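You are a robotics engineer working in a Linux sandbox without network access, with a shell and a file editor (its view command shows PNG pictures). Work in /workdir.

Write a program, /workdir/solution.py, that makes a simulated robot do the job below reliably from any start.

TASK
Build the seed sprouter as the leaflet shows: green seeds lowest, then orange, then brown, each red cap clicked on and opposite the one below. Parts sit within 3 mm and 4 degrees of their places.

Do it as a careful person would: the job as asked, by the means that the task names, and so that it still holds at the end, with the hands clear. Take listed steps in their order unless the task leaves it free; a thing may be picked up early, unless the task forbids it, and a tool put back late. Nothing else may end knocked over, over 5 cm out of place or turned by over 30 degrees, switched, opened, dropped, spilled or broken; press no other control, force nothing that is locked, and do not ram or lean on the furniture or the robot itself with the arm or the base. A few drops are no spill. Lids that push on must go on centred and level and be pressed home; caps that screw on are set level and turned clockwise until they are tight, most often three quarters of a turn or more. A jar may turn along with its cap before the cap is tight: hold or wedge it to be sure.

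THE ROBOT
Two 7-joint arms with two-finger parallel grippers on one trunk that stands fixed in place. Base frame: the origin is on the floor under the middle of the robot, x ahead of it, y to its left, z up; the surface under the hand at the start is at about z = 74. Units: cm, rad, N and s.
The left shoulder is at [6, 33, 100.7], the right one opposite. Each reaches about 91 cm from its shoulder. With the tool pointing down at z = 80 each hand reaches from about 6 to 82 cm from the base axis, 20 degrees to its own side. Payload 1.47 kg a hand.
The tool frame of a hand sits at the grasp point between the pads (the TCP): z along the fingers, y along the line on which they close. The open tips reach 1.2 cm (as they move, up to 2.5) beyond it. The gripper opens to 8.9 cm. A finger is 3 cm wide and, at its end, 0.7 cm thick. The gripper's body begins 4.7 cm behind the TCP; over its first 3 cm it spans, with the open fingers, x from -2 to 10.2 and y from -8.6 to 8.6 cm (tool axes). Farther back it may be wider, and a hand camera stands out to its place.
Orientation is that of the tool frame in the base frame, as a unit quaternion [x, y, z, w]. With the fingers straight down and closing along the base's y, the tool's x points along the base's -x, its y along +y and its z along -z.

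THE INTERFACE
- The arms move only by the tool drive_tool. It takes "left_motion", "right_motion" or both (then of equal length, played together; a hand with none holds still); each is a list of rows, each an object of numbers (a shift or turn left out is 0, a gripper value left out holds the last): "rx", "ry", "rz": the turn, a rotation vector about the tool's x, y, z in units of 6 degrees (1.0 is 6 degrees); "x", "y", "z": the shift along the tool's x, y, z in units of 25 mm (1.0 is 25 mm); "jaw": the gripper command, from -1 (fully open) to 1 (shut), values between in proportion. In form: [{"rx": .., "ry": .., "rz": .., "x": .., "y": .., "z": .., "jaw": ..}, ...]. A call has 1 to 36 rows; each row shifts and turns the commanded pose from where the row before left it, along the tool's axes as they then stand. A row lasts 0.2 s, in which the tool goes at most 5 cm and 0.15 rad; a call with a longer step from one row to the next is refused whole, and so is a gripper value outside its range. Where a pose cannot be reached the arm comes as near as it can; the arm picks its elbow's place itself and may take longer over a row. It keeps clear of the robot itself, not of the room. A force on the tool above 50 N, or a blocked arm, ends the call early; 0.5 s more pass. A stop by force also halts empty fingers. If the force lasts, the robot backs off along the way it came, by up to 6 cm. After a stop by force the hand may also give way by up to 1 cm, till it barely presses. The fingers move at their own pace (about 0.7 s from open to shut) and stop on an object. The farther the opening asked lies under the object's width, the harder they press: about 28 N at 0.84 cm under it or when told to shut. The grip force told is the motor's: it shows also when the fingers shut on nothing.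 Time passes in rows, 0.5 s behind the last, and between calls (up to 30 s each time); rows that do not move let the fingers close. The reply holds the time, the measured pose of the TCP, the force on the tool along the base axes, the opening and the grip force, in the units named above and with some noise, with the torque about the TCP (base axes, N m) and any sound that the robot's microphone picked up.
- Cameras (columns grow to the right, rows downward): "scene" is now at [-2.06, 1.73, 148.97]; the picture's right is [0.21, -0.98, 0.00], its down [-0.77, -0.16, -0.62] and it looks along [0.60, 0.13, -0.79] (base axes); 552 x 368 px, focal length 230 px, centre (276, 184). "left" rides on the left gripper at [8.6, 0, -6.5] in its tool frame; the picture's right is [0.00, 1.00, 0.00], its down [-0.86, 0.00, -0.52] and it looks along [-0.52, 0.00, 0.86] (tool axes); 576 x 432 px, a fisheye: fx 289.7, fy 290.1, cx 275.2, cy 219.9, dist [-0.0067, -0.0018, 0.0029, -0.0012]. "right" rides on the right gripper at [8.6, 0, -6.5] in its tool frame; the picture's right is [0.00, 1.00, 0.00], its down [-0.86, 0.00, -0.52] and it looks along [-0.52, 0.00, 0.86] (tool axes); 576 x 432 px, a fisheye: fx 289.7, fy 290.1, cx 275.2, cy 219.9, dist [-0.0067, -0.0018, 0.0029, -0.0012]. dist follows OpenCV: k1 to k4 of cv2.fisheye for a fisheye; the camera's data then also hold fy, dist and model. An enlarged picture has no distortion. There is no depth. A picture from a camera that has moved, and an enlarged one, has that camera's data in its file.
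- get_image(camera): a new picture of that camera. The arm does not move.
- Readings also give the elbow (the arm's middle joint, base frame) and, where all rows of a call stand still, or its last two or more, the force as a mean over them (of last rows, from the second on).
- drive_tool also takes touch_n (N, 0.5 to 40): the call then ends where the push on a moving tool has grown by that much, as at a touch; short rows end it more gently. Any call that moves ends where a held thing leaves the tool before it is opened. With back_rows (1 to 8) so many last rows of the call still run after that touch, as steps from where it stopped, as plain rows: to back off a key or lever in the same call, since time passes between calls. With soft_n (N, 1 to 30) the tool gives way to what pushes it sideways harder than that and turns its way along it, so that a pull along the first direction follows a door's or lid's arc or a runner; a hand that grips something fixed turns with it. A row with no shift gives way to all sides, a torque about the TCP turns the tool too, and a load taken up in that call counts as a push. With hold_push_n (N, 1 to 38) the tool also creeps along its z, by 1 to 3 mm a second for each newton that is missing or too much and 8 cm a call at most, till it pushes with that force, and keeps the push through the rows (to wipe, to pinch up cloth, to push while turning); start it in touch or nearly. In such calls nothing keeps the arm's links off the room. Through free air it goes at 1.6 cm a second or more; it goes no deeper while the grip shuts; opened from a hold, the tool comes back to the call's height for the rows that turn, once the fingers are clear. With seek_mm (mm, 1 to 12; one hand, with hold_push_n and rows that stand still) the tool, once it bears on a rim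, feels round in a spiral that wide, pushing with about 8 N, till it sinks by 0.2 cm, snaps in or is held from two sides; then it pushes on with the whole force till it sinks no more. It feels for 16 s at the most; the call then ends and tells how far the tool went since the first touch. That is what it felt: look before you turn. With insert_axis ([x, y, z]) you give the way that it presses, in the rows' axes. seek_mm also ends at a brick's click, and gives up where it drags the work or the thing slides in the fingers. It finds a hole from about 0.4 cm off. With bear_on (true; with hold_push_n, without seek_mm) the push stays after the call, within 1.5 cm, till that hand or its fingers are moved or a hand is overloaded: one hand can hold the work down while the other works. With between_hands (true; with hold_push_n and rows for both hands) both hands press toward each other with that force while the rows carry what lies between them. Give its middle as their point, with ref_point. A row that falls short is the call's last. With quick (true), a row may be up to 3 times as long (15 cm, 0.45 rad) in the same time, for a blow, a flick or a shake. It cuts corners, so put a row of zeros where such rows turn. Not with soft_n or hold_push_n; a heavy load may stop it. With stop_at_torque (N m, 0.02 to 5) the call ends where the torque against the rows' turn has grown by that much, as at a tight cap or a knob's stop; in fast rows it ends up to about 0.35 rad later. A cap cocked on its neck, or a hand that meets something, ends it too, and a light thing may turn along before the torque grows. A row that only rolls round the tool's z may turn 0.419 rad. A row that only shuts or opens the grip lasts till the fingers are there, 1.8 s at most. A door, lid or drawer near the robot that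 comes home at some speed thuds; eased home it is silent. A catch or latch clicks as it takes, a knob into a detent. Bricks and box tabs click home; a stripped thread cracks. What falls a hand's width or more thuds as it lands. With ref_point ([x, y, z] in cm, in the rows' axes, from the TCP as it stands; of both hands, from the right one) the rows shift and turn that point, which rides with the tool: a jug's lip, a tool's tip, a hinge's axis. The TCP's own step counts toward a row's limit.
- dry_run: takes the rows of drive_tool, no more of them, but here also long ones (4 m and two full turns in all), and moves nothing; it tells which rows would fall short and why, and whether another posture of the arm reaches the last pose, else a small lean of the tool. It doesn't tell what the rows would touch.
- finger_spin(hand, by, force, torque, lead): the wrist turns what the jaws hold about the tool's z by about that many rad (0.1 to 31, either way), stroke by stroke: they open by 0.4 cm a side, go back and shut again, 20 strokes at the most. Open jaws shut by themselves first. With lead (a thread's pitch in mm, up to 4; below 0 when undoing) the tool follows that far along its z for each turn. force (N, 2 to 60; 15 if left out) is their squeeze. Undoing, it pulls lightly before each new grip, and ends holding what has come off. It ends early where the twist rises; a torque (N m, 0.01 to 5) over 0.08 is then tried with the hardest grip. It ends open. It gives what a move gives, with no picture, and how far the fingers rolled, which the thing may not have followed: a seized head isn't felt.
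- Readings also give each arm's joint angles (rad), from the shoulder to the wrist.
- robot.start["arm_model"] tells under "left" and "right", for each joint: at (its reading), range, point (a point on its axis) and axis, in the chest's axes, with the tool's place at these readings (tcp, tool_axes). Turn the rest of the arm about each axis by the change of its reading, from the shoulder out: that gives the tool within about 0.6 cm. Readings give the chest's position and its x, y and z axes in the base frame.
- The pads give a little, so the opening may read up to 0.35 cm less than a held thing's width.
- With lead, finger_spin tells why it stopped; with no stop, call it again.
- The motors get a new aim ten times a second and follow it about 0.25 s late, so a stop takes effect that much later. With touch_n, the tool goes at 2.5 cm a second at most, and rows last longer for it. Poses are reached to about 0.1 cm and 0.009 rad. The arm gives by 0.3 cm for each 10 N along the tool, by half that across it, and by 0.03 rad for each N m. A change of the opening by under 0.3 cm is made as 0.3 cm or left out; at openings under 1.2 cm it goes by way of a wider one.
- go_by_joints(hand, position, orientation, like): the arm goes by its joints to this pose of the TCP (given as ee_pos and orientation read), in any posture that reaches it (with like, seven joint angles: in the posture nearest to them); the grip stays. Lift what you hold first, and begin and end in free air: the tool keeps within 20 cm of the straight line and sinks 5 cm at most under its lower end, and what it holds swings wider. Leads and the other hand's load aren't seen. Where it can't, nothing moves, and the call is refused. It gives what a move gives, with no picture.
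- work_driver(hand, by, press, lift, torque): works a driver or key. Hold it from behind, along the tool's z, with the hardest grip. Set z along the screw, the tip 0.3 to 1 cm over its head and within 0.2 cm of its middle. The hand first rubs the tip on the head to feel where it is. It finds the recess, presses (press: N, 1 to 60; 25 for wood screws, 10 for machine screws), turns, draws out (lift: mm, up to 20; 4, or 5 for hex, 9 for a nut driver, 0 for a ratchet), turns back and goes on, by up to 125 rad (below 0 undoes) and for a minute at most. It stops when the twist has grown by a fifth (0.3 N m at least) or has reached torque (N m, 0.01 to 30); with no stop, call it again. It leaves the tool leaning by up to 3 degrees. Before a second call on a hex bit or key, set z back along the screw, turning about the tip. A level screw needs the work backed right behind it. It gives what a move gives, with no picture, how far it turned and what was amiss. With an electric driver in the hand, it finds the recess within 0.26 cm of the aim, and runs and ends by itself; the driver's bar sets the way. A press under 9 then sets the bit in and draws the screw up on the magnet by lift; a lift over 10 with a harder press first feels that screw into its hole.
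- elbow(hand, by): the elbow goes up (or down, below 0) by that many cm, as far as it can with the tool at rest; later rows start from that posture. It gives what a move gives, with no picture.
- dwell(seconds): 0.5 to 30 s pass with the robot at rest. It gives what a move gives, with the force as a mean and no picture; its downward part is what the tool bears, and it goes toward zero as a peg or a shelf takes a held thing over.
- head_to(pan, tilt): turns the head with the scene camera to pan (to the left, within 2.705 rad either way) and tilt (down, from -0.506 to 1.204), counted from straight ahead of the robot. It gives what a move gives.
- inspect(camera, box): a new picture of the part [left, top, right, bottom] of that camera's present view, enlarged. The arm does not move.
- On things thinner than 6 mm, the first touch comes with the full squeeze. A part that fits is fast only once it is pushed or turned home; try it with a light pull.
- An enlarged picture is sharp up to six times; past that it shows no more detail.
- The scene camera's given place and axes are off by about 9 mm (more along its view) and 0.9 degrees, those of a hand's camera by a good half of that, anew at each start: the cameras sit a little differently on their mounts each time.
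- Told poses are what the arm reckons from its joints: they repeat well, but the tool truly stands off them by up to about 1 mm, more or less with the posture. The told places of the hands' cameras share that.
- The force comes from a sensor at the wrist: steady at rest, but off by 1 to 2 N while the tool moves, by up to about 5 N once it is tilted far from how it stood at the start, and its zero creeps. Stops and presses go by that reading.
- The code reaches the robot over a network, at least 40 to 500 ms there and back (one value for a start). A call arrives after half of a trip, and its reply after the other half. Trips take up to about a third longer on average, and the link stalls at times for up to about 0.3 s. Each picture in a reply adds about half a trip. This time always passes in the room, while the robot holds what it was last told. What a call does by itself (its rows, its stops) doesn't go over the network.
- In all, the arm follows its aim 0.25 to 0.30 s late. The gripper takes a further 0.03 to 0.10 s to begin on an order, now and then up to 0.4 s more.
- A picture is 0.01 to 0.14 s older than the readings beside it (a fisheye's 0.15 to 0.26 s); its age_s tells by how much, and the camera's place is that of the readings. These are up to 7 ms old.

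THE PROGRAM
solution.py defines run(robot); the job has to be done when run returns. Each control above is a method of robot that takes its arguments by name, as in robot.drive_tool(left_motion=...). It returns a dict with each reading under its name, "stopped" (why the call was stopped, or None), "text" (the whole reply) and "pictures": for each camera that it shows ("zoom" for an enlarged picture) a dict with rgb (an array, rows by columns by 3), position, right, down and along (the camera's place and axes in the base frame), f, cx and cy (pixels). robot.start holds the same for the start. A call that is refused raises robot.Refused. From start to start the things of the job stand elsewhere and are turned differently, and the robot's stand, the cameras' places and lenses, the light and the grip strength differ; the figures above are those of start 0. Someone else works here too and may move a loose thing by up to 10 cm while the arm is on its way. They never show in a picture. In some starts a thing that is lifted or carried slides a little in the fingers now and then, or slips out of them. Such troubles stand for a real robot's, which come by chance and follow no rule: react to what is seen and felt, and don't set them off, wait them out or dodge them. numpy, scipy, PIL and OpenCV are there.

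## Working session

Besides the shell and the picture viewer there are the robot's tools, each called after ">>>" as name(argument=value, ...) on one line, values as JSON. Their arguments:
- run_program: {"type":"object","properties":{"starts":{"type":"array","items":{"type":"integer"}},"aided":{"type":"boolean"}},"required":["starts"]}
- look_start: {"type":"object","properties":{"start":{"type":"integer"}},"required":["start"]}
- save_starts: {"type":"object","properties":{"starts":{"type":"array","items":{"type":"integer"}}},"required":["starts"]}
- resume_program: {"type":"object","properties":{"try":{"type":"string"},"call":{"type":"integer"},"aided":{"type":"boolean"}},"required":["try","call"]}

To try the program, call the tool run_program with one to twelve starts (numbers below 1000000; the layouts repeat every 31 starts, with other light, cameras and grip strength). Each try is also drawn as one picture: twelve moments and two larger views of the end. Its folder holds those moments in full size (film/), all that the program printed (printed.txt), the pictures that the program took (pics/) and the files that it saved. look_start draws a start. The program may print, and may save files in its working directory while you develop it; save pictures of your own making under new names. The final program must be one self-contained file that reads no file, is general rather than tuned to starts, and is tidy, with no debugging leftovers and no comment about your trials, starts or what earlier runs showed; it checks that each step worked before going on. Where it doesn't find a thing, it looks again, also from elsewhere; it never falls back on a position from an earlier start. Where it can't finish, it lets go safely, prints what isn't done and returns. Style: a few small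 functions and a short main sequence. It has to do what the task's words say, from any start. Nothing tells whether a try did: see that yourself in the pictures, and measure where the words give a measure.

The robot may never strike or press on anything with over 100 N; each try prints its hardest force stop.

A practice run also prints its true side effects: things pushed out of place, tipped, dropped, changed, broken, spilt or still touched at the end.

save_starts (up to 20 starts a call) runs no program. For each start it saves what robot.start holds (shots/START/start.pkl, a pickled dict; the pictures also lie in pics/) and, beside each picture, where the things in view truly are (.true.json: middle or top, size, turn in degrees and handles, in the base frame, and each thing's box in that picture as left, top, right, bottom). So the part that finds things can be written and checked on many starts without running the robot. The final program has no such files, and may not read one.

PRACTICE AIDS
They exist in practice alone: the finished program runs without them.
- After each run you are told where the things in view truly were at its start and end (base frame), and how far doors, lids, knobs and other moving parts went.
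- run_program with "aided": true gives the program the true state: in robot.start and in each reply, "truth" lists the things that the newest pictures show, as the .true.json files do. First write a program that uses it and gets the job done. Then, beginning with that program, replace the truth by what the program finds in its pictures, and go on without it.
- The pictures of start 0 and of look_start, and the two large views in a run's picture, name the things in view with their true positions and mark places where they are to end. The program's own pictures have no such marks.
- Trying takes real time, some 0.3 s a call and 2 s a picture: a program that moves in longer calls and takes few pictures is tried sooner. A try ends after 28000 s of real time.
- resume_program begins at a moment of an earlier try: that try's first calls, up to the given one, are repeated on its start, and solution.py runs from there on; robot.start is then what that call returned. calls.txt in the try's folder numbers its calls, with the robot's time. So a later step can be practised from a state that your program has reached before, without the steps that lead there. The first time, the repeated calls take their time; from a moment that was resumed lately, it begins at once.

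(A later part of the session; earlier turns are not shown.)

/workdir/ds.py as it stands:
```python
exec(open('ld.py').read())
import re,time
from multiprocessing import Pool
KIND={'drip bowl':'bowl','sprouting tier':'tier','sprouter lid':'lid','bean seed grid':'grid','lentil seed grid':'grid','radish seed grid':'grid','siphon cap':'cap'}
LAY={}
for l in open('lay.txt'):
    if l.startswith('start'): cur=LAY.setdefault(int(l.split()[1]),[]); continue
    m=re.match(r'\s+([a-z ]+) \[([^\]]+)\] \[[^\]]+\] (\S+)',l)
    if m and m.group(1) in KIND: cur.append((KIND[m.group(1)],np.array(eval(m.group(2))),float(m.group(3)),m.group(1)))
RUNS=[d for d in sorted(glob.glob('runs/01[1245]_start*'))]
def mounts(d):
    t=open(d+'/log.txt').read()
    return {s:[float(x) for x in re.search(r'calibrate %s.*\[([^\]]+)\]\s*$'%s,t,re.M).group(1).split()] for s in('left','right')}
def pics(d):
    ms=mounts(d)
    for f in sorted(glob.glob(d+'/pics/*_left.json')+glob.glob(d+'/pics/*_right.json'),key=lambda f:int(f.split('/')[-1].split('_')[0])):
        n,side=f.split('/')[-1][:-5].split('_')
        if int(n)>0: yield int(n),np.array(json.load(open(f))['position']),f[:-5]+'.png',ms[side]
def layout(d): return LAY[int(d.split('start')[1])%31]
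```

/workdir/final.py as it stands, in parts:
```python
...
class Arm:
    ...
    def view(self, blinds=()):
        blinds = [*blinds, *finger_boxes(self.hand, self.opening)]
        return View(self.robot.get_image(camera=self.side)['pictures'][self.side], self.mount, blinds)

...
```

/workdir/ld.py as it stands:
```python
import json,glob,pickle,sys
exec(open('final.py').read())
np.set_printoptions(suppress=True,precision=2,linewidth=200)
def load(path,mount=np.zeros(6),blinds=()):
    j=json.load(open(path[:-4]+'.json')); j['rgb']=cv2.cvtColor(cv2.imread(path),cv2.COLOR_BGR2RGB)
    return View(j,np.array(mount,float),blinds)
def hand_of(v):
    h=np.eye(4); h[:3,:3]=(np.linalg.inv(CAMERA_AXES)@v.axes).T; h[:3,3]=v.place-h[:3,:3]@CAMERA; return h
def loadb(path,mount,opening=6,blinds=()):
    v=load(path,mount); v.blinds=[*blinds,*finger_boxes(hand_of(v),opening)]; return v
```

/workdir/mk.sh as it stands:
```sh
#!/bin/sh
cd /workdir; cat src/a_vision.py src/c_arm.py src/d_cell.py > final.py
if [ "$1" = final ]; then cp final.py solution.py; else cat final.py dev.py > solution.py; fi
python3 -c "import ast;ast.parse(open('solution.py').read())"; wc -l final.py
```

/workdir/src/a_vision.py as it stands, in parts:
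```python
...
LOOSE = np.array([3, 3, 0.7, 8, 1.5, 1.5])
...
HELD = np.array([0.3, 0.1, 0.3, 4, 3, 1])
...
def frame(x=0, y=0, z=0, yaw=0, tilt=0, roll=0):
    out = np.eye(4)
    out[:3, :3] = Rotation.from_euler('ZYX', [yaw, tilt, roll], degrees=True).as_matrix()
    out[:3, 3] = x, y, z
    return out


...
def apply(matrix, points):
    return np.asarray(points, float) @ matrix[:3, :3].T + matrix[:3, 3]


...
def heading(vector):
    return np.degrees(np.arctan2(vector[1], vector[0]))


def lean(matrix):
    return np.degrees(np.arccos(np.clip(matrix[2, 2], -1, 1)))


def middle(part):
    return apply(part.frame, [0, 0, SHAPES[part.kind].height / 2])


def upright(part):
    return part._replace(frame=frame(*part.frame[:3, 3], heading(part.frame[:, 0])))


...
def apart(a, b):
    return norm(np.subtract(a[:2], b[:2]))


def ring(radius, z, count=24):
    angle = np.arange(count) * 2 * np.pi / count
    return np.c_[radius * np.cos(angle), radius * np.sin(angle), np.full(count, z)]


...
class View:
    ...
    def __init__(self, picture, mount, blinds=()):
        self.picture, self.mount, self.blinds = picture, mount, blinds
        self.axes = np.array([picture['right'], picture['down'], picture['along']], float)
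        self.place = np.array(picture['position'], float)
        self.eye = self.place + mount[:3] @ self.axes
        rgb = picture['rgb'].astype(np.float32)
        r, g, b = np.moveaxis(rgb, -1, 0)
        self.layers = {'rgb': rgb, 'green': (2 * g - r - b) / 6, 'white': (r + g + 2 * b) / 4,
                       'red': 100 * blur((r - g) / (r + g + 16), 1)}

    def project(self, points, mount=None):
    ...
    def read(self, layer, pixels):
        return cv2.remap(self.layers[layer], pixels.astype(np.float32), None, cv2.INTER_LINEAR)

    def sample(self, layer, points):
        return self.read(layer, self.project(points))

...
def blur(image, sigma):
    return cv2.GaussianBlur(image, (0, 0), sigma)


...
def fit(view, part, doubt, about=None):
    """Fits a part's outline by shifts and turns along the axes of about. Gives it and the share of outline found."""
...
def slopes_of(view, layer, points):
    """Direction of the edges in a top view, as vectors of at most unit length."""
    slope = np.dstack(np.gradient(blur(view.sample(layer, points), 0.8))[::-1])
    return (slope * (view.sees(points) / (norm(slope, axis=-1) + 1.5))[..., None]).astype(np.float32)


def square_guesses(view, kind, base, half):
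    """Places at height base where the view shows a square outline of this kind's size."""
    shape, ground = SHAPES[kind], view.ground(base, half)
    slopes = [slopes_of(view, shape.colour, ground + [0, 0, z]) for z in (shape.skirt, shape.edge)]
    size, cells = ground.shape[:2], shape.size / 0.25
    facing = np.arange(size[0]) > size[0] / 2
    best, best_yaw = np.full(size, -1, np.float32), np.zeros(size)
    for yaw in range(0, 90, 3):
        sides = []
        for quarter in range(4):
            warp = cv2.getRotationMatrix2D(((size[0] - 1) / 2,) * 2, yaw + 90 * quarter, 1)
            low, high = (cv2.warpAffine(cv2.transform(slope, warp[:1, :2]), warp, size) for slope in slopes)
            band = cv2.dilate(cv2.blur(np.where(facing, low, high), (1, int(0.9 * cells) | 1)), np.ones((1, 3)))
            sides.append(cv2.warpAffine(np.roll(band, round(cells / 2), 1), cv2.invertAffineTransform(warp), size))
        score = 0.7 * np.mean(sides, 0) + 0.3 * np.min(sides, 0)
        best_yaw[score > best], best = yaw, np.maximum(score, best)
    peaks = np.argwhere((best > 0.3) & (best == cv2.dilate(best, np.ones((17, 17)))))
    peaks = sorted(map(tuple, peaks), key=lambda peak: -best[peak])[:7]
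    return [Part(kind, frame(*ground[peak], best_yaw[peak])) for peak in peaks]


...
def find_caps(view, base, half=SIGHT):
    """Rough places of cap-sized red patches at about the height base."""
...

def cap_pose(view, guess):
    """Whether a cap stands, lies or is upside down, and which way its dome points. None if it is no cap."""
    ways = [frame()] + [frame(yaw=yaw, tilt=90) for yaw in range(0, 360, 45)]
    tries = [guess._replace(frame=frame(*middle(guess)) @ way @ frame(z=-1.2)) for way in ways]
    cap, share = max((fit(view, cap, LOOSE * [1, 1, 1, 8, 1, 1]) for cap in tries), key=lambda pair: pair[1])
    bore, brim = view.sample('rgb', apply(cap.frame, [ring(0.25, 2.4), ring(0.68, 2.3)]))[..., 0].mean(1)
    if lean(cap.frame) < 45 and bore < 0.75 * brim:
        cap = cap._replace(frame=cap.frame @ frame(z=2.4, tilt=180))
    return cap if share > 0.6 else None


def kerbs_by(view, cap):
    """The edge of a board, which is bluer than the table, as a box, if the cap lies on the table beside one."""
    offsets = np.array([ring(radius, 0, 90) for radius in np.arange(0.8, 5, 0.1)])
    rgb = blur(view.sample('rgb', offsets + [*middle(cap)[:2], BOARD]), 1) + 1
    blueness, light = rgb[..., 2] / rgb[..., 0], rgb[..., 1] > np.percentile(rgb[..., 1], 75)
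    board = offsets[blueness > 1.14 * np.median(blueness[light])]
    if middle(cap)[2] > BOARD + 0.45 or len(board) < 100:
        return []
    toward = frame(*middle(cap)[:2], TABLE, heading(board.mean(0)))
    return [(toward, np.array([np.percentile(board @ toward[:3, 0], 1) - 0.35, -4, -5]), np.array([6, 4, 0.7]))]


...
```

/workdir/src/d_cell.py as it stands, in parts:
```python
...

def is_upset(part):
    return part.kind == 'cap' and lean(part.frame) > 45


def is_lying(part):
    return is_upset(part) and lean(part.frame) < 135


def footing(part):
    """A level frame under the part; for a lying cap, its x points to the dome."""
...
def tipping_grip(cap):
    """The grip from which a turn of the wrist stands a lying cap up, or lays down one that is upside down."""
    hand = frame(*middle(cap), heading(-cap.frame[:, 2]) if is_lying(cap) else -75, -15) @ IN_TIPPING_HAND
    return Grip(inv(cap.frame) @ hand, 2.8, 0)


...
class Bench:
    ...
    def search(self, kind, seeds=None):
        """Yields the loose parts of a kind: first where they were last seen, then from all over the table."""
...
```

```bash
cd /workdir && python3 - <<'E'
def sub(path, old, new):
    s=open(path).read()
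    assert s.count(old)==1,(path,old,s.count(old))
    open(path,'w').write(s.replace(old,new))
A,D='src/a_vision.py','src/d_cell.py'
sub(A,"""        self.layers = {'rgb': rgb, 'green': (2 * g - r - b) / 6, 'white': (r + g + 2 * b) / 4,
                       'red': 100 * blur((r - g) / (r + g + 16), 1)}
""","""        white = (r + g + 2 * b) / 4
        self.layers = {'rgb': rgb, 'white': white, 'green': (2 * g - r - b) / 6,
                       'red': 100 * blur((r - g) / (r + g + 16), 1),
                       'ridge': cv2.morphologyEx(blur(white, 0.7), cv2.MORPH_TOPHAT, np.ones((7, 7)))}
""")
sub(A,"""    slopes = [slopes_of(view, shape.colour, ground + [0, 0, z]) for z in (shape.skirt, shape.edge)]
""","""    layer = 'ridge' if kind == 'bowl' else shape.colour
    slopes = [slopes_of(view, layer, ground + [0, 0, z]) for z in (shape.skirt, shape.edge)]
""")
s=open(A).read()
a=s.index("def cap_pose("); b=s.index("def kerbs_by(")
s=s[:a]+'''def bore_agrees(view, cap):
    """Whether the upper end of a cap that does not lie shows the dark bore just when it should."""
    upside_down = lean(cap.frame) > 90
    end = 0 if upside_down else 2.35
    bore, brim = view.sample('rgb', apply(cap.frame, [ring(0.25, end), ring(0.68, end)]))[..., 0].mean(1)
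    return is_lying(cap) or (bore < 0.75 * brim) == upside_down


def cap_pose(view, guess):
    """Whether a cap stands, lies, or rests on the top or the slope of its dome. None if it is no cap."""
    ways = [(0, 0), (0, 180), *product(range(0, 360, 45), (90, 153))]
    tries = [guess._replace(frame=frame(*middle(guess), *way) @ frame(z=-1.2)) for way in ways]
    fits = [fit(view, cap, LOOSE * [1, 1, 1, 8, 1, 1]) for cap in tries]
    cap, share = max(fits, key=lambda pair: pair[1] * bore_agrees(view, pair[0]))
    return cap if share > 0.6 else None


'''+s[b:]
s=s.replace('''def upright(part):''','''def is_upset(part):
    return part.kind == 'cap' and lean(part.frame) > 45


def is_lying(part):
    return is_upset(part) and lean(part.frame) < 135


def upright(part):''')
open(A,'w').write(s)
sub(D,'''def is_upset(part):
    return part.kind == 'cap' and lean(part.frame) > 45


def is_lying(part):
    return is_upset(part) and lean(part.frame) < 135


''','')
sub(D,"heading(-cap.frame[:, 2]) if is_lying(cap) else -75","heading(-cap.frame[:, 2]) if lean(cap.frame) < 168 else -75")
E
./mk.sh; cat > e11.py <<'E'
exec(open('ds.py').read())
def work(d):
    out=[]; ms=mounts(d)
    for f in sorted(glob.glob(d+'/pics/*_zoom.png')):
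        j=json.load(open(f[:-4]+'.json')); n=int(f.split('/')[-1][:3])
        side='left' if glob.glob(d+'/pics/%03d_left.png'%(n-1)) else 'right' if glob.glob(d+'/pics/%03d_right.png'%(n-1)) else None
        if not side or j['position'][2]<100: continue
        w=load(d+'/pics/%03d_%s.png'%(n-1,side),ms[side]); v=load(f,ms[side])
        for base in (74.4,78.7,82.7,86.7):
            cs=[c for c in find_caps(w,base,6)]
            if base>75 or not cs: continue
            g=min(cs,key=lambda c:apart(middle(c),v.eye)); t=time.time()
            ways = [(0, 0), (0, 180), *product(range(0, 360, 45), (90, 153))]
            fits = [fit(v, g._replace(frame=frame(*middle(g), *way) @ frame(z=-1.2)), LOOSE * [1, 1, 1, 8, 1, 1]) for way in ways]
            fits=sorted([(c,s*bore_agrees(v,c)) for c,s in fits],key=lambda p:-p[1]); c,s=fits[0]
            o=max((p for p in fits if p[0].frame[:3,2]@c.frame[:3,2]<0.95),key=lambda p:p[1])
            out.append(f"{d[5:]} {n} {middle(c)} lean {lean(c.frame):.0f} hd {heading(c.frame[:,2]):.0f} {s:.2f} | {lean(o[0].frame):.0f} {o[1]:.2f} {time.time()-t:.1f}s")
    return out
if __name__=='__main__':
    r=sum(Pool(2).map(work,[d for d in RUNS if d>'runs/014']),[]); open('e11.txt','w').write('\n'.join(r)); print(len(r))
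E
OMP_NUM_THREADS=1 python3 e11.py; python3 - <<'E'
import re
L=open('/workdir/e11.txt').read().split('\n')
for l in L:
    m=re.search(r'lean (\d+) hd \S+ (\S+) \| (\d+) (\S+)',l); a,s,b,t=map(float,m.groups())
    z=float(re.search(r'(\S+)\s*\] lean',l).group(1))
    if z<77 and (s-t<0.25 or a>100 or s<0.85): print(l)
E
```

```text
1024 final.py
252
014_start11 322 [44.5  -6.43 74.82] lean 89 hd 179 1.00 | 89 0.83 0.7s
014_start12 105 [44.07 -7.85 74.86] lean 89 hd -105 1.00 | 89 0.81 1.0s
014_start12 137 [35.38  5.89 74.85] lean 89 hd -15 1.00 | 89 0.82 1.0s
014_start12 166 [ 47.89 -24.2   75.93] lean 89 hd -22 1.00 | 89 0.82 1.0s
014_start12 241 [57.55  8.92 76.87] lean 0 hd -37 0.61 | 90 0.32 1.1s
014_start12 331 [39.3   0.48 74.88] lean 89 hd -90 1.00 | 89 0.83 1.0s
014_start12 387 [57.78 17.02 76.94] lean 2 hd 85 0.42 | 90 0.39 1.1s
014_start12 584 [ 58.97 -16.46  75.89] lean 89 hd 46 1.00 | 90 0.82 1.1s
014_start12 631 [54.52  7.6  76.33] lean 90 hd -77 0.58 | 90 0.54 0.8s
014_start12 646 [54.55  7.61 76.35] lean 90 hd -77 0.60 | 90 0.58 0.8s
014_start12 661 [54.49  7.66 76.09] lean 90 hd 103 0.57 | 90 0.53 0.8s
014_start12 678 [55.41  7.81 76.36] lean 90 hd -76 0.61 | 90 0.57 0.8s
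014_start12 694 [54.82  7.65 76.38] lean 90 hd -77 0.58 | 90 0.57 1.2s
014_start12 709 [54.89  7.61 76.34] lean 90 hd -77 0.57 | 90 0.54 1.2s
014_start12 726 [54.99  7.72 76.07] lean 90 hd 103 0.56 | 90 0.56 1.2s
014_start12 742 [55.07  7.69 76.35] lean 90 hd -77 0.57 | 90 0.56 1.1s
014_start12 759 [55.07  7.66 76.07] lean 90 hd 101 0.57 | 90 0.54 1.2s
014_start12 775 [55.18  7.69 76.01] lean 90 hd 98 0.58 | 90 0.56 1.2s
014_start12 791 [55.84  7.76 76.28] lean 90 hd -81 0.61 | 90 0.58 1.1s
014_start12 807 [55.87  7.8  76.33] lean 90 hd -81 0.61 | 90 0.60 1.1s
014_start12 824 [55.87  7.64 76.24] lean 90 hd -81 0.61 | 90 0.60 1.1s
014_start15 117 [ 51.69 -10.33  75.77] lean 89 hd 95 1.00 | 89 0.81 1.1s
014_start15 145 [59.25 -8.71 75.74] lean 89 hd -145 1.00 | 89 0.81 1.1s
014_start15 257 [56.58 13.98 76.99] lean 0 hd -100 0.58 | 90 0.33 1.3s
014_start15 329 [41.64 -9.27 74.69] lean 89 hd -120 1.00 | 89 0.83 1.2s
014_start15 383 [56.48 22.11 76.89] lean 2 hd 87 0.44 | 89 0.39 1.2s
014_start15 400 [56.33 22.16 76.98] lean 2 hd 90 0.46 | 89 0.38 1.5s
014_start15 454 [ 54.16 -19.54  75.74] lean 89 hd 21 1.00 | 89 0.78 1.3s
014_start15 480 [ 58.34 -11.61  75.71] lean 89 hd 17 1.00 | 89 0.83 1.3s
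014_start15 554 [36.35 23.08 75.59] lean 180 hd 11 1.00 | 153 0.54 1.4s
014_start15 643 [36.29 23.05 75.58] lean 180 hd 57 1.00 | 153 0.54 1.0s
014_start15 732 [38.18  3.76 74.65] lean 89 hd 122 1.00 | 89 0.79 0.8s
014_start15 783 [56.9  12.51 75.91] lean 89 hd 90 0.44 | 89 0.42 0.9s
014_start15 800 [56.66 12.64 75.86] lean 90 hd 90 0.42 | 89 0.39 0.8s
014_start32 98 [46.67 -0.22 75.88] lean 89 hd -19 1.00 | 90 0.79 1.1s
014_start32 230 [40.14 -7.29 74.81] lean 89 hd -94 1.00 | 89 0.83 0.7s
014_start32 283 [53.55 27.56 76.94] lean 2 hd 179 0.44 | 91 0.36 1.6s
014_start32 360 [58.63 -7.54 75.8 ] lean 89 hd 63 1.00 | 89 0.82 1.4s
014_start32 411 [63.06 27.71 75.89] lean 89 hd -179 0.43 | 89 0.40 1.5s
014_start32 425 [62.87 27.68 75.94] lean 89 hd -136 0.42 | 89 0.39 1.1s
014_start4 108 [ 47.6  -15.01  75.84] lean 89 hd 169 1.00 | 89 0.79 1.4s
014_start4 166 [63.94  8.55 76.96] lean 1 hd -99 0.60 | 90 0.33 0.8s
014_start4 247 [ 44.25 -23.97  74.8 ] lean 89 hd -0 1.00 | 89 0.81 0.7s
014_start4 272 [ 44.28 -23.16  74.87] lean 89 hd -1 1.00 | 89 0.81 0.7s
014_start4 296 [ 44.08 -22.57  74.86] lean 89 hd -2 1.00 | 89 0.78 0.7s
014_start4 321 [ 44.02 -22.15  74.83] lean 89 hd -2 1.00 | 89 0.78 0.7s
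014_start4 372 [64.97 16.79 76.92] lean 2 hd 97 0.44 | 89 0.39 0.9s
014_start4 471 [63.57  7.13 75.86] lean 89 hd 90 0.44 | 89 0.42 0.8s
014_start4 488 [63.53  7.28 75.87] lean 89 hd 91 0.44 | 89 0.43 0.8s
014_start5 474 [40.67  1.36 74.86] lean 89 hd -157 1.00 | 89 0.82 1.4s
014_start5 526 [40.66  3.78 74.84] lean 89 hd -157 1.00 | 89 0.79 1.4s
014_start5 552 [33.08  1.24 74.88] lean 89 hd -157 1.00 | 89 0.82 1.4s
014_start5 613 [62.75 23.49 76.93] lean 2 hd -87 0.44 | 90 0.39 1.5s
014_start5 720 [67.31 -0.86 75.85] lean 89 hd -4 1.00 | 89 0.82 0.8s
014_start5 748 [38.14  6.44 74.94] lean 89 hd -4 1.00 | 89 0.83 0.8s
014_start5 799 [62.78 32.91 75.97] lean 89 hd -91 0.42 | 89 0.40 1.3s
014_start5 815 [62.55 32.96 75.95] lean 89 hd -92 0.42 | 91 0.39 1.1s
014_start6 103 [43.22 -3.17 74.71] lean 89 hd 60 1.00 | 89 0.82 0.9s
014_start6 133 [49.36 -9.62 75.96] lean 89 hd -173 1.00 | 89 0.81 0.8s
014_start6 162 [38.27  6.26 74.75] lean 89 hd -174 1.00 | 89 0.78 1.0s
014_start6 292 [42.69 -3.29 74.73] lean 89 hd 63 1.00 | 89 0.83 0.8s
014_start6 441 [57.56 19.   76.07] lean 89 hd 47 0.40 | 89 0.39 1.0s
014_start6 457 [57.5  18.95 75.96] lean 89 hd 46 0.40 | 89 0.39 1.3s
014_start7 105 [ 57.44 -10.    75.86] lean 89 hd 74 1.00 | 89 0.81 1.2s
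014_start7 235 [ 43.22 -24.12  74.9 ] lean 89 hd -57 1.00 | 89 0.81 1.1s
014_start7 388 [35.96  5.62 74.79] lean 89 hd -154 1.00 | 89 0.78 0.7s
014_start7 440 [64.36 23.81 76.12] lean 89 hd -135 0.40 | 89 0.40 0.8s
014_start7 457 [64.31 23.78 76.08] lean 89 hd -46 0.39 | 91 0.38 0.8s
015_start10 99 [51.35  2.06 75.92] lean 89 hd -2 1.00 | 89 0.81 0.8s
015_start10 125 [59.22 -3.7  75.96] lean 89 hd 145 1.00 | 89 0.81 1.3s
015_start10 292 [57.38 33.18 75.1 ] lean 90 hd 136 0.43 | 2 0.42 0.8s
015_start10 312 [57.39 32.96 76.82] lean 2 hd 84 0.43 | 89 0.39 0.9s
015_start10 458 [ 48.45 -17.7   74.82] lean 89 hd 121 1.00 | 89 0.82 0.8s
015_start10 508 [57.52 23.54 76.12] lean 89 hd 90 0.42 | 89 0.40 0.9s
015_start10 525 [57.2  23.54 76.06] lean 89 hd 90 0.43 | 91 0.40 0.8s
015_start11 179 [44.51 -6.42 74.85] lean 89 hd 179 1.00 | 89 0.81 0.8s
015_start11 327 [35.43  3.11 74.69] lean 89 hd -48 1.00 | 89 0.79 1.1s
015_start11 478 [40.39  0.7  74.58] lean 89 hd 164 1.00 | 89 0.81 0.8s
015_start11 552 [42.94 10.33 74.6 ] lean 89 hd -1 1.00 | 89 0.85 0.8s
015_start11 801 [54.11 23.17 76.23] lean 89 hd 45 0.40 | 89 0.39 0.9s
015_start11 816 [54.07 22.97 76.16] lean 89 hd 46 0.40 | 89 0.39 0.9s
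015_start12 122 [44.06 -7.82 74.83] lean 89 hd -105 1.00 | 89 0.81 0.8s
015_start12 154 [40.65  0.53 74.92] lean 89 hd -106 0.99 | 89 0.82 0.8s
015_start12 296 [ 48.01 -23.82  75.88] lean 89 hd -22 1.00 | 89 0.83 0.8s
015_start12 347 [57.74 17.4  76.93] lean 2 hd 84 0.42 | 89 0.40 0.8s
015_start12 367 [57.53 17.44 76.82] lean 2 hd 90 0.42 | 90 0.39 0.9s
015_start12 421 [ 58.36 -15.82  75.83] lean 89 hd 46 1.00 | 89 0.82 0.8s
015_start12 482 [34.85 -5.01 74.95] lean 89 hd -12 1.00 | 89 0.83 0.8s
015_start12 534 [57.47  7.93 76.13] lean 89 hd 46 0.42 | 89 0.42 1.0s
015_start12 551 [57.34  7.91 75.94] lean 89 hd 90 0.44 | 89 0.42 1.0s
015_start13 106 [54.03 -8.59 75.8 ] lean 89 hd 18 1.00 | 89 0.82 0.9s
015_start13 162 [59.21 13.2  76.85] lean 0 hd -95 0.57 | 90 0.35 0.9s
015_start13 177 [59.2  13.17 76.91] lean 0 hd 127 0.60 | 90 0.32 0.8s
015_start13 234 [ 50.42 -19.67  75.78] lean 89 hd 3 1.00 | 89 0.83 0.7s
015_start13 286 [59.73 21.49 76.7 ] lean 2 hd 89 0.42 | 89 0.38 0.9s
015_start13 302 [59.5  21.47 76.83] lean 2 hd 95 0.42 | 89 0.39 0.8s
015_start13 357 [ 56.17 -17.46  75.84] lean 89 hd -85 1.00 | 89 0.83 0.8s
015_start13 410 [59.4  11.76 76.05] lean 89 hd 46 0.43 | 89 0.43 0.9s
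015_start13 431 [59.11 11.88 75.81] lean 89 hd 90 0.43 | 89 0.42 0.9s
015_start14 105 [ 56.25 -17.57  75.74] lean 89 hd -30 1.00 | 89 0.81 0.8s
015_start14 262 [58.13  3.68 76.93] lean 2 hd -106 0.44 | 90 0.40 0.8s
015_start14 354 [ 43.6  -35.39  74.81] lean 89 hd -20 1.00 | 89 0.82 0.8s
015_start14 383 [39.84 -5.17 75.59] lean 180 hd 52 1.00 | 153 0.54 0.9s
015_start14 467 [40.04 -6.97 75.29] lean 153 hd 45 0.99 | 2 0.51 0.8s
015_start14 493 [88.1  -4.79 76.08] lean 90 hd 4 0.46 | 90 0.46 0.8s
015_start14 552 [88.21 18.38 75.89] lean 3 hd -85 0.50 | 90 0.43 0.8s
015_start14 560 [40.04 -6.97 75.33] lean 153 hd 44 0.99 | 180 0.58 0.7s
015_start14 577 [40.01 -6.94 75.33] lean 153 hd 44 0.99 | 180 0.57 0.7s
015_start14 593 [40.01 -6.92 75.38] lean 153 hd 45 0.99 | 180 0.61 0.7s
015_start14 610 [40.   -6.96 75.33] lean 153 hd 45 0.99 | 180 0.61 0.7s
015_start14 626 [40.01 -6.97 75.32] lean 153 hd 44 0.99 | 180 0.61 0.7s
015_start14 652 [88.43 18.36 75.98] lean 3 hd -115 0.46 | 90 0.46 0.8s
015_start14 689 [88.08 -4.72 76.08] lean 90 hd 4 0.47 | 2 0.46 0.8s
015_start14 723 [40.02 -6.95 75.35] lean 153 hd 45 0.99 | 180 0.64 0.7s
015_start14 740 [40.03 -6.98 75.29] lean 153 hd 45 0.99 | 180 0.62 0.7s
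015_start14 756 [40.03 -6.97 75.32] lean 153 hd 45 0.99 | 180 0.61 0.7s
015_start14 773 [40.04 -6.93 75.33] lean 153 hd 45 0.99 | 180 0.61 0.7s
015_start14 789 [40.03 -6.97 75.3 ] lean 153 hd 45 0.99 | 180 0.61 0.7s
015_start32 98 [46.63 -0.2  75.82] lean 89 hd -19 1.00 | 89 0.81 0.7s
015_start32 233 [40.15 -7.28 74.84] lean 89 hd -94 1.00 | 89 0.83 1.0s
015_start32 364 [58.62 -7.52 75.82] lean 89 hd 63 1.00 | 89 0.82 1.0s
015_start32 414 [63.04 27.74 75.89] lean 89 hd -180 0.43 | 89 0.39 0.8s
015_start32 429 [62.82 27.87 75.86] lean 89 hd 180 0.40 | 89 0.40 0.9s
015_start4 108 [ 47.6  -15.04  75.83] lean 89 hd 169 1.00 | 89 0.79 0.8s
015_start4 246 [ 44.29 -23.99  74.81] lean 89 hd -0 1.00 | 89 0.81 0.7s
015_start4 274 [39.13  1.41 74.77] lean 89 hd -1 1.00 | 89 0.76 0.7s
015_start4 425 [63.38  7.36 75.91] lean 89 hd 45 0.43 | 89 0.43 0.7s
015_start4 441 [63.17  7.47 75.86] lean 89 hd 91 0.44 | 89 0.43 0.8s
015_start8 108 [ 52.52 -12.45  75.81] lean 89 hd 171 1.00 | 89 0.79 0.7s
015_start8 246 [ 46.63 -20.46  75.78] lean 89 hd -161 1.00 | 89 0.81 0.8s
015_start8 274 [38.87  0.86 74.85] lean 89 hd -70 1.00 | 89 0.83 0.8s
015_start8 328 [58.3  13.43 76.87] lean 2 hd -85 0.44 | 90 0.38 0.8s
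015_start8 402 [ 60.77 -12.57  75.81] lean 89 hd 113 1.00 | 89 0.81 0.8s
015_start8 452 [58.31 22.84 75.9 ] lean 89 hd -91 0.43 | 89 0.42 0.8s
015_start8 467 [58.09 22.75 75.87] lean 89 hd -91 0.43 | 89 0.40 0.8s
```

```bash
cd /workdir && grep -v -e press -e ' low ' runs/015_start11/log.txt | awk '($1>=99 && $1<=351)||($1>=440 && $1<=614)' | grep -e study -e plan -e MISH -e 'inspect = [a-z]' -e kerb -e restage | cut -c1-125; head -12 runs/015_start11/log.txt | cut -c1-120
```

```text
  99  < inspect = tier(54.51 27.02 80.01 | -97.5 0.1 -0.2) err[ 0.01 -0.18 -0.19] 0.5 tt0
 103   kerb [41.9  8.8 74.  -0.9  0.   0. ] [ 3.71 -4.   -5.  ]
 103  < study = cap(41.86 8.84 74.56 | 55.9 88.8 0.0) err[-0.24 -0.06 -0.34] 1.9 tt89
 103  < plan = None
 108   < plan = right grip[  -1.9   -0.     2.1 -180.    73.8    0. ] goal[ 38.2   0.3  74.6 120.   12.8  -0. ]
 122  < restage = True
 130  < study = cap(37.95 0.06 75.58 | -6.8 0.0 0.0) err[-0.25 -0.04  0.38] 24.2 tt0
 131  < plan = left grip[ -0.   -0.    3.2 120.    0.    0. ] goal[ 54.1  23.7  78.5 -37.5   0.    0. ]
 140   !! MISHAP fit_in the cap slipped out of the fingers
 148   kerb [44.5 -6.4 74.  -0.2  0.   0. ] [ 1.33 -4.   -5.  ]
 148  < study = cap(44.51 -6.42 74.86 | 179.1 89.1 0.0) err[ 0.11 -0.12 -0.04] -1.9 tt89
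 148  < plan = None
 152   < plan = right grip[  -1.9   -0.     2.1 -179.9   74.1    0. ] goal[ 38.9   1.   74.6 119.9  13.1  -0. ]
 166  < restage = True
 174  < study = cap(38.93 0.87 75.57 | -56.9 0.0 0.0) err[-0.27 -0.03  0.37] 35.1 tt0
 175  < plan = left grip[ -0.   -0.    3.2 120.    0.    0. ] goal[ 54.   23.7  78.5 -37.5   0.    0. ]
 184   !! MISHAP fit_in the cap slipped out of the fingers
 191  < study = cap(56.06 -4.32 75.80 | -142.0 0.0 0.0) err[-0.24 -0.12 -0.2 ] 38.0 tt0
 192  < plan = left grip[ 0.   0.   3.2 90.   0.   0. ] goal[54.1 23.7 78.5 -7.5  0.   0. ]
 204   !! MISHAP fit_in the cap slipped out of the fingers
 208  < inspect = cap(56.30 24.41 78.42 | -48.8 89.7 0.0) err[-0.1  -0.29 -1.08] 0.2 tt90
 208  < plan = None
 212   < plan = left grip[ -1.8  -0.    1.2 -90.    0.   89.7] goal[  41.5    1.3   75.3 -143.5   89.7   -4.7]
 227  < restage = True
 234  < study = cap(33.40 7.71 74.63 | -129.5 89.2 0.0) err[-0.2   0.01 -0.27] 0.5 tt90
 234  < plan = None
 238   < plan = left grip[  -1.8   -0.     1.2 -180.    89.2   -0. ] goal[  36.3   -3.5   75.3 -129.5   89.2   -0. ]
 252  < restage = True
 259  < study = cap(40.70 0.25 74.54 | -138.4 89.1 0.0) err[-0.2  -0.15 -0.36] -0.4 tt90
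 259  < plan = None
 263   < plan = left grip[ -1.8   0.    2.1 180.   89.1  -0. ] goal[ 34.7   4.   75.3 -45.2  89.1   3.2]
 277  < restage = True
 284  < study = cap(35.42 3.11 74.69 | -47.9 89.4 0.0) err[-0.18  0.01 -0.21] 0.1 tt90
 284  < plan = None
 289   < plan = right grip[  -1.9   -0.     2.1 -179.9   74.4    0. ] goal[ 40.7   5.3  74.6 119.9  13.4  -0. ]
 304  < restage = True
 313  < study = cap(40.78 4.84 75.58 | 155.7 0.1 0.0) err[-0.22 -0.06  0.38] 39.7 tt0
 314  < plan = left grip[ 0.   0.   3.2 60.   0.   0. ] goal[54.1 23.7 78.5 22.5  0.   0. ]
 335  < inspect = cap(54.10 23.74 79.67 | 80.5 3.5 0.0) err[-0.1  -0.16 -0.33] 30.5 tt0
 351  < inspect = cap(54.09 23.72 79.67 | 78.6 3.9 0.0) err[-0.11 -0.18 -0.13] 28.6 tt0
 447  < restage = True
 455  < study = cap(40.45 7.82 75.57 | -32.2 0.0 0.0) err[-0.25 -0.08  0.37] 14.8 tt0
 456  < plan = left grip[ -0.    0.    3.2 150.    0.    0. ] goal[ 55.   30.5  82.5 113.4   0.    0. ]
 464   !! MISHAP take the cap slipped out of the fingers
 471  < study = cap(35.64 -4.61 74.70 | -129.2 88.9 0.0) err[-0.26 -0.01 -0.2 ] -2.2 tt89
 471  < plan = None
 476   < plan = right grip[ -1.8  -0.    1.2   0.  -88.9   0. ] goal[  41.3    1.4   75.3 -130.8   88.9   -1.5]
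 490  < restage = True
 498   kerb [42.9 10.3 74.  -0.5  0.   0. ] [ 2.65 -4.   -5.  ]
 498  < study = cap(42.94 10.33 74.60 | -1.0 88.7 0.0) err[-0.16 -0.07 -0.3 ] -1.0 tt88
 498  < plan = None
 503   < plan = right grip[  -1.9   -0.     2.1 -179.9   73.7   -0. ] goal[ 35.7  -4.7  74.6 119.9  12.7  -0. ]
 518  < restage = True
 526  < study = cap(40.46 0.49 74.60 | -129.6 88.9 0.0) err[-0.24 -0.01 -0.3 ] -1.6 tt89
 526  < plan = None
 530   < plan = left grip[ -1.8   0.    1.2  -0.  -88.9  -0. ] goal[  36.2    4.    75.3 -129.2   88.9    0.4]
 544  < restage = True
 551  < study = cap(35.45 3.20 74.61 | -130.2 88.9 0.0) err[-0.15  0.1  -0.29] -2.2 tt89
 551  < plan = None
 555   < plan = left grip[ -1.8  -0.    1.2   0.1 -88.9   0. ] goal[  41.3   -0.9   75.3 -134.4   88.9   -4.2]
 569  < restage = True
 576  < study = cap(35.49 -4.66 75.57 | 54.8 0.0 0.0) err[-0.21  0.04  0.37] 2.8 tt0
 577  < plan = left grip[ 0.   0.   3.2 30.   0.   0. ] goal[55.  30.6 82.6 53.5  0.   0. ]
 598  < inspect = cap(54.95 30.69 83.60 | -90.4 4.9 0.0) err[-0.15  0.09 -0.4 ] -14.4 tt0
 614  < inspect = cap(54.84 30.66 83.67 | -92.0 5.3 0.0) err[-0.16  0.06 -0.13] -16.0 tt0
   9  < scan (57, -12) right = (right, view) c44,-6 c56,-4 c42,9 gb72,-5
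  27 < calibrate right [6] = None [ 0.05 -0.41  0.53 -0.28 -0.26  0.03]
  31  < scan (56, 46) left = (left, view) t48,44 t65,61 l64,44 b55,26 c44,-6 c56,-4 c42,9 gb72,-5
  52  < scan (56, 16) left = (left, view) c44,-6 c56,-5 c42,9 gg53,12 go71,12 t48,44 t65,61 l64,44 b55,26 gb72,-5
  57  ~ joints [0.195, -0.724, -0.443, 2.381, -0.29, 1.44, -1.152]
  72 < calibrate left [6] = None [ 0.58 -0.52  1.01  0.14 -0.33  0.21]
  75  < scan [54.64 25.99 75.44] = (left, view) c42,9 gg53,11 l64,43 b54,27 c44,-6 c56,-5 go71,12 t48,44 t65,61 gb72,-5
  75 < study = bowl(54.43 26.89 76.06 | 82.8 0.0 0.3) err[-0.07 -0.11 -0.14] -0.2 tt0
  75 > install tier None
  78   < scan [48.43 43.61 78.03] = (left, view) t49,43 t49,59 l64,43 c42,9 gg53,11 c44,-6 c56,-5 go71,12 t65,61 gb72,-5
  78  < study = tier(48.81 43.07 76.97 | -89.8 -0.0 -0.2) err[ 0.01 -0.03 -0.13] 0.2 tt0
  79  < plan = left grip[ -5.9   0.    5.  -90.    0.    0. ] goal[ 54.4  26.9  77.7 -97.2   0.    0. ]
```

```bash
cd /workdir && cat > e12.py <<'E'
exec(open('ds.py').read())
for d in sorted(glob.glob('runs/01[1-9]_start*')+glob.glob('runs/02*_start*')):
    if int(d.split('start')[1])%31 not in LAY or d<(sys.argv[1:] or [''])[0]: continue
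    known=[c[:2] for k,c,y,n in layout(d)]; out=[]; drop=0
    for l in open(d+'/log.txt'):
        m=re.search(r'plan = .*goal\[\s*(\S+)\s+(\S+)',l)
        if m: known.append(np.array([float(m.group(1)),float(m.group(2))]))
        if 'slipped' in l: out.append('slip')
        m=re.search(r'study = (\w+)[:\w]*\((\S+) (\S+)',l)
        if m:
            p=np.array([float(m.group(2)),float(m.group(3))]); dd=min(norm(p-k) for k in known)
            if dd>1.5: out.append(f'{l.split()[0]}:{m.group(1)} {dd:.1f}'); known.append(p)
    print(d[5:],' '.join(out))
E
python3 e12.py
```

```text
011_start0 137:cap 4.1 278:cap 7.5
012_start1 slip slip 431:cap 4.2
012_start2 slip slip 382:cap 5.9 slip
012_start3 
012_start4 Traceback (most recent call last):
  File "/workdir/e12.py", line 5, in <module>
    for l in open(d+'/log.txt'):
             ~~~~^^^^^^^^^^^^^^
FileNotFoundError: [Errno 2] No such file or directory: 'runs/013_start2/log.txt'
```

```bash
cd /workdir && python3 e12.py runs/014
```

```text
014_start11 slip 381:grid 3.9
014_start12 slip slip 239:grid 4.7 287:cap 2.0 slip
014_start15 slip 283:cap 8.8 426:cap 3.0 slip 497:cap 9.3 slip 645:cap 8.4
014_start32 453:grid 1.5 550:grid 1.8 654:grid 1.6
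014_start4 278:cap 1.8
014_start5 
014_start6 slip
014_start7 slip 316:cap 12.9 slip
015_start10 slip slip 298:grid 2.0 slip 323:grid 5.1
015_start11 slip slip slip 234:cap 8.7 402:cap 2.3 slip 498:cap 1.7 717:cap 1.7
015_start12 slip 223:tier 1.7 slip 403:cap 6.8 slip 431:cap 7.8
015_start13 
015_start14 slip 337:cap 3.4 slip 453:cap 25.8 506:cap 2.1
015_start32 
015_start4 
015_start8 
015_start9 
```

```bash
cd /workdir && cat runs/01[45]_*/log.txt | awk '/fit HELD/{k=$4; sub(/[(:].*/,"",k)} /^ *[0-9]+   < feel .* 0.14 =/{for(i=1;i<=NF;i++) if($i=="=") print k, $(i+1); k="x"}' | sort -k1,1 -k2,2n | awk '{a[$1]=a[$1]" "$2} END{for(k in a) print k":"a[k]}' | cut -c1-700
```

```text
grid: -0.06 0.17 0.28 0.28 0.33 0.35 0.36 0.36 0.38 0.38 0.39 0.40 0.40 0.41 0.41 0.41 0.42 0.42 0.43 0.43 0.43 0.43 0.44 0.44 0.44 0.45 0.45 0.45 0.46 0.46 0.46 0.46 0.46 0.46 0.47 0.47 0.48 0.48 0.49 0.51 0.52 0.55 0.59 0.68 2.90 3.19 3.20 3.21 3.21 3.21 3.21 3.24 3.25 3.33 3.36 3.43 3.44 3.44 3.50 3.52 3.52 3.53 3.54 3.56 3.57 3.60 3.62 3.64 3.65 3.66 3.66 3.67 3.67 3.67 3.68 3.69 3.70 3.70 3.70 3.71 3.71 3.71 3.71 3.72 3.72 3.72 3.72 3.72 3.72 3.72 3.73 3.73 3.73 3.73 3.74 3.74 3.74 3.74 3.74 3.74 3.75 3.75 3.75 3.75 3.75 3.76 3.76 3.76 3.76 3.76 3.77 3.77 3.77 3.80 3.80 3.81 3.81 3.82 3.83 3.84 4.36 4.51
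cap: 0.31 0.39 0.40 0.43 0.45 0.46 0.46 0.46 0.48 0.49 0.49 0.49 0.49 0.50 0.51 0.51 0.51 0.51 0.51 0.51 0.52 0.53 0.53 0.53 0.54 0.54 0.54 0.55 0.56 0.56 0.56 0.56 0.56 0.56 0.56 0.57 0.57 0.57 0.57 0.57 0.58 0.58 0.60 0.62 0.63 1.62 1.64 1.78 1.78 1.89 1.90 1.91 1.92 1.93 1.94 1.94 1.95 1.95 1.96 1.96 1.96 1.98
x: 0.35 0.40 0.40 0.40 0.40 0.40 0.41 0.41 0.41 0.42 0.42 0.42 0.42 0.42 0.43 0.43 0.43 0.43 0.43 0.43 0.44 0.44 0.44 0.44 0.44 0.44 0.45 0.45 0.45 0.45 0.45 0.45 0.46 0.46 0.47 0.47 0.48 0.48 0.49 0.50 0.50 0.51 0.52 0.55 0.63
tier: 0.33 0.36 0.37 0.39 0.40 0.40 0.42 0.42 0.42 0.43 0.44 0.45 0.45 0.46 0.46 0.47 0.47 0.47 0.48 0.48 0.49 0.49 0.49 0.49 0.50 0.50 0.51 0.51 0.51 0.51 0.52 0.52 0.53 0.53 0.53 0.54 0.55 0.55 0.55 0.56 0.57 0.58 0.59 0.61 0.64 0.66 0.67 0.68 0.71 0.77 0.91 1.03 1.06 1.14 1.20 1.21 1.33 1.93 2.02 2.03 2.07
lid: 0.32 0.33 0.35 0.36 0.36 0.37 0.37 0.38 0.39 0.39 0.46 0.47
```

```bash
cd /workdir && cat > fe.sh <<'E'
#!/bin/sh
for d in runs/$1_start*; do printf "%s " ${d#runs/}; awk '/fit HELD/{k=substr($4,1,1)} /^ *[0-9]+   < feel .* 0.14 =/{for(i=1;i<=NF;i++) if($i=="=" && k!="x") printf "%s%s ", k, $(i+1); k="x"} END{print ""}' $d/log.txt; done
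E
chmod +x fe.sh; ./fe.sh 015; grep -v -e press -e ' low ' runs/015_start8/log.txt | awk '($1>=415 && $1<=472)' | grep -e 'fit HELD' -e 'fit KNOWN tier' -e feel -e plan | cut -c1-170
```

```text
015_start10 t0.64 c0.53 g0.46 t0.91 t0.55 c1.62 c0.51 g0.45 t0.47 c0.57 g0.40 l0.38 
015_start11 t0.42 c0.49 g0.43 t0.56 c0.56 g0.33 t0.61 c0.43 g0.42 l0.46 
015_start12 t0.53 c0.55 g0.41 t1.03 t0.49 c0.56 g0.68 t0.43 c0.57 g3.83 g0.46 l0.39 
015_start13 t0.54 c0.57 g0.46 t0.48 c0.56 g0.52 t0.51 c0.53 g0.49 l0.47 
015_start14 t0.59 c0.46 g0.55 t0.44 c0.31 g4.51 g0.59 t1.93 t0.55 
015_start32 t0.50 c0.48 g0.35 t0.36 c0.49 g0.38 t0.37 c0.51 g0.36 l0.33 
015_start4 t0.47 c0.58 g0.51 t0.45 c0.54 g0.46 t0.46 c0.39 g0.45 l0.36 
015_start8 t0.57 c1.64 c0.51 g0.39 t0.40 c0.51 g0.41 t0.40 c0.46 g3.52 g0.44 l0.32 
015_start9 
 419  < plan = None
 423   < plan = right grip[-0.   0.   3.3 90.   0.   0. ] goal[ 56.3  -4.3  74.4 127.4  -0.4   0.2]
 428    < feel [  72.8  -18.4   78.1 -142.7   -0.1   -0.5] = 0.08 off [-0.06 -0.01] F [-0.8  0.3  0.2]
 435    < feel [  56.3   -4.3   76.2 -142.6   -0.2   -0.4] 0.12 2.50 = 2.06 off [0.03 0.03] F [-1.3 -0.1  0.7]
 445  < plan = left grip[-0.   0.   3.3 -0.   0.   0. ] goal[58.1 17.7 86.6 89.7  0.   0. ]
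 450   < feel [ 55.9  -3.7  78.1 127.1   0.1   0.1] = 0.02 off [ 0.   -0.02] F [ 0.4 -0.2  2.1]
 455   fit HELD grid:brown(57.96 29.46 101.53 | 90.2 -0.1 -0.2) err[-0.04  0.06  0.03] 0.2 tt0 share 0.81 step [ 0.05  0.07  0.    0.03 -0.03  0.05]
 455   fit KNOWN tier(58.05 17.67 88.16 | 89.6 0.0 -0.0) err[-0.05 -0.03 -0.04] 0.6 tt0 share 1.00 step [-0.01 -0.04 -0.01 -0.09 -0.01 -0.  ]
 459   < feel [58.1 17.6 89.5 89.2  0.1  0. ] 0.14 = 3.52 off [0.06 0.03] F [0.  0.8 2.5]
 462   fit HELD grid:brown(58.02 29.35 101.51 | 89.6 8.8 -0.4) err[-0.08  0.05  0.01] 0.6 tt9 share 0.98 step [ 0.12  0.12 -0.11 -0.15  9.02 -0.39]
 462   fit KNOWN tier(58.03 17.67 88.14 | 89.5 0.0 -0.0) err[-0.07 -0.03 -0.06] 0.5 tt0 share 1.00 step [-0.02 -0.   -0.01 -0.06 -0.01 -0.01]
 467   < feel [58.1 17.3 89.6 89.3 -8.9  0.5] 0.14 = 0.44 off [-0.03  0.02] F [0.2 0.  2.3]
```

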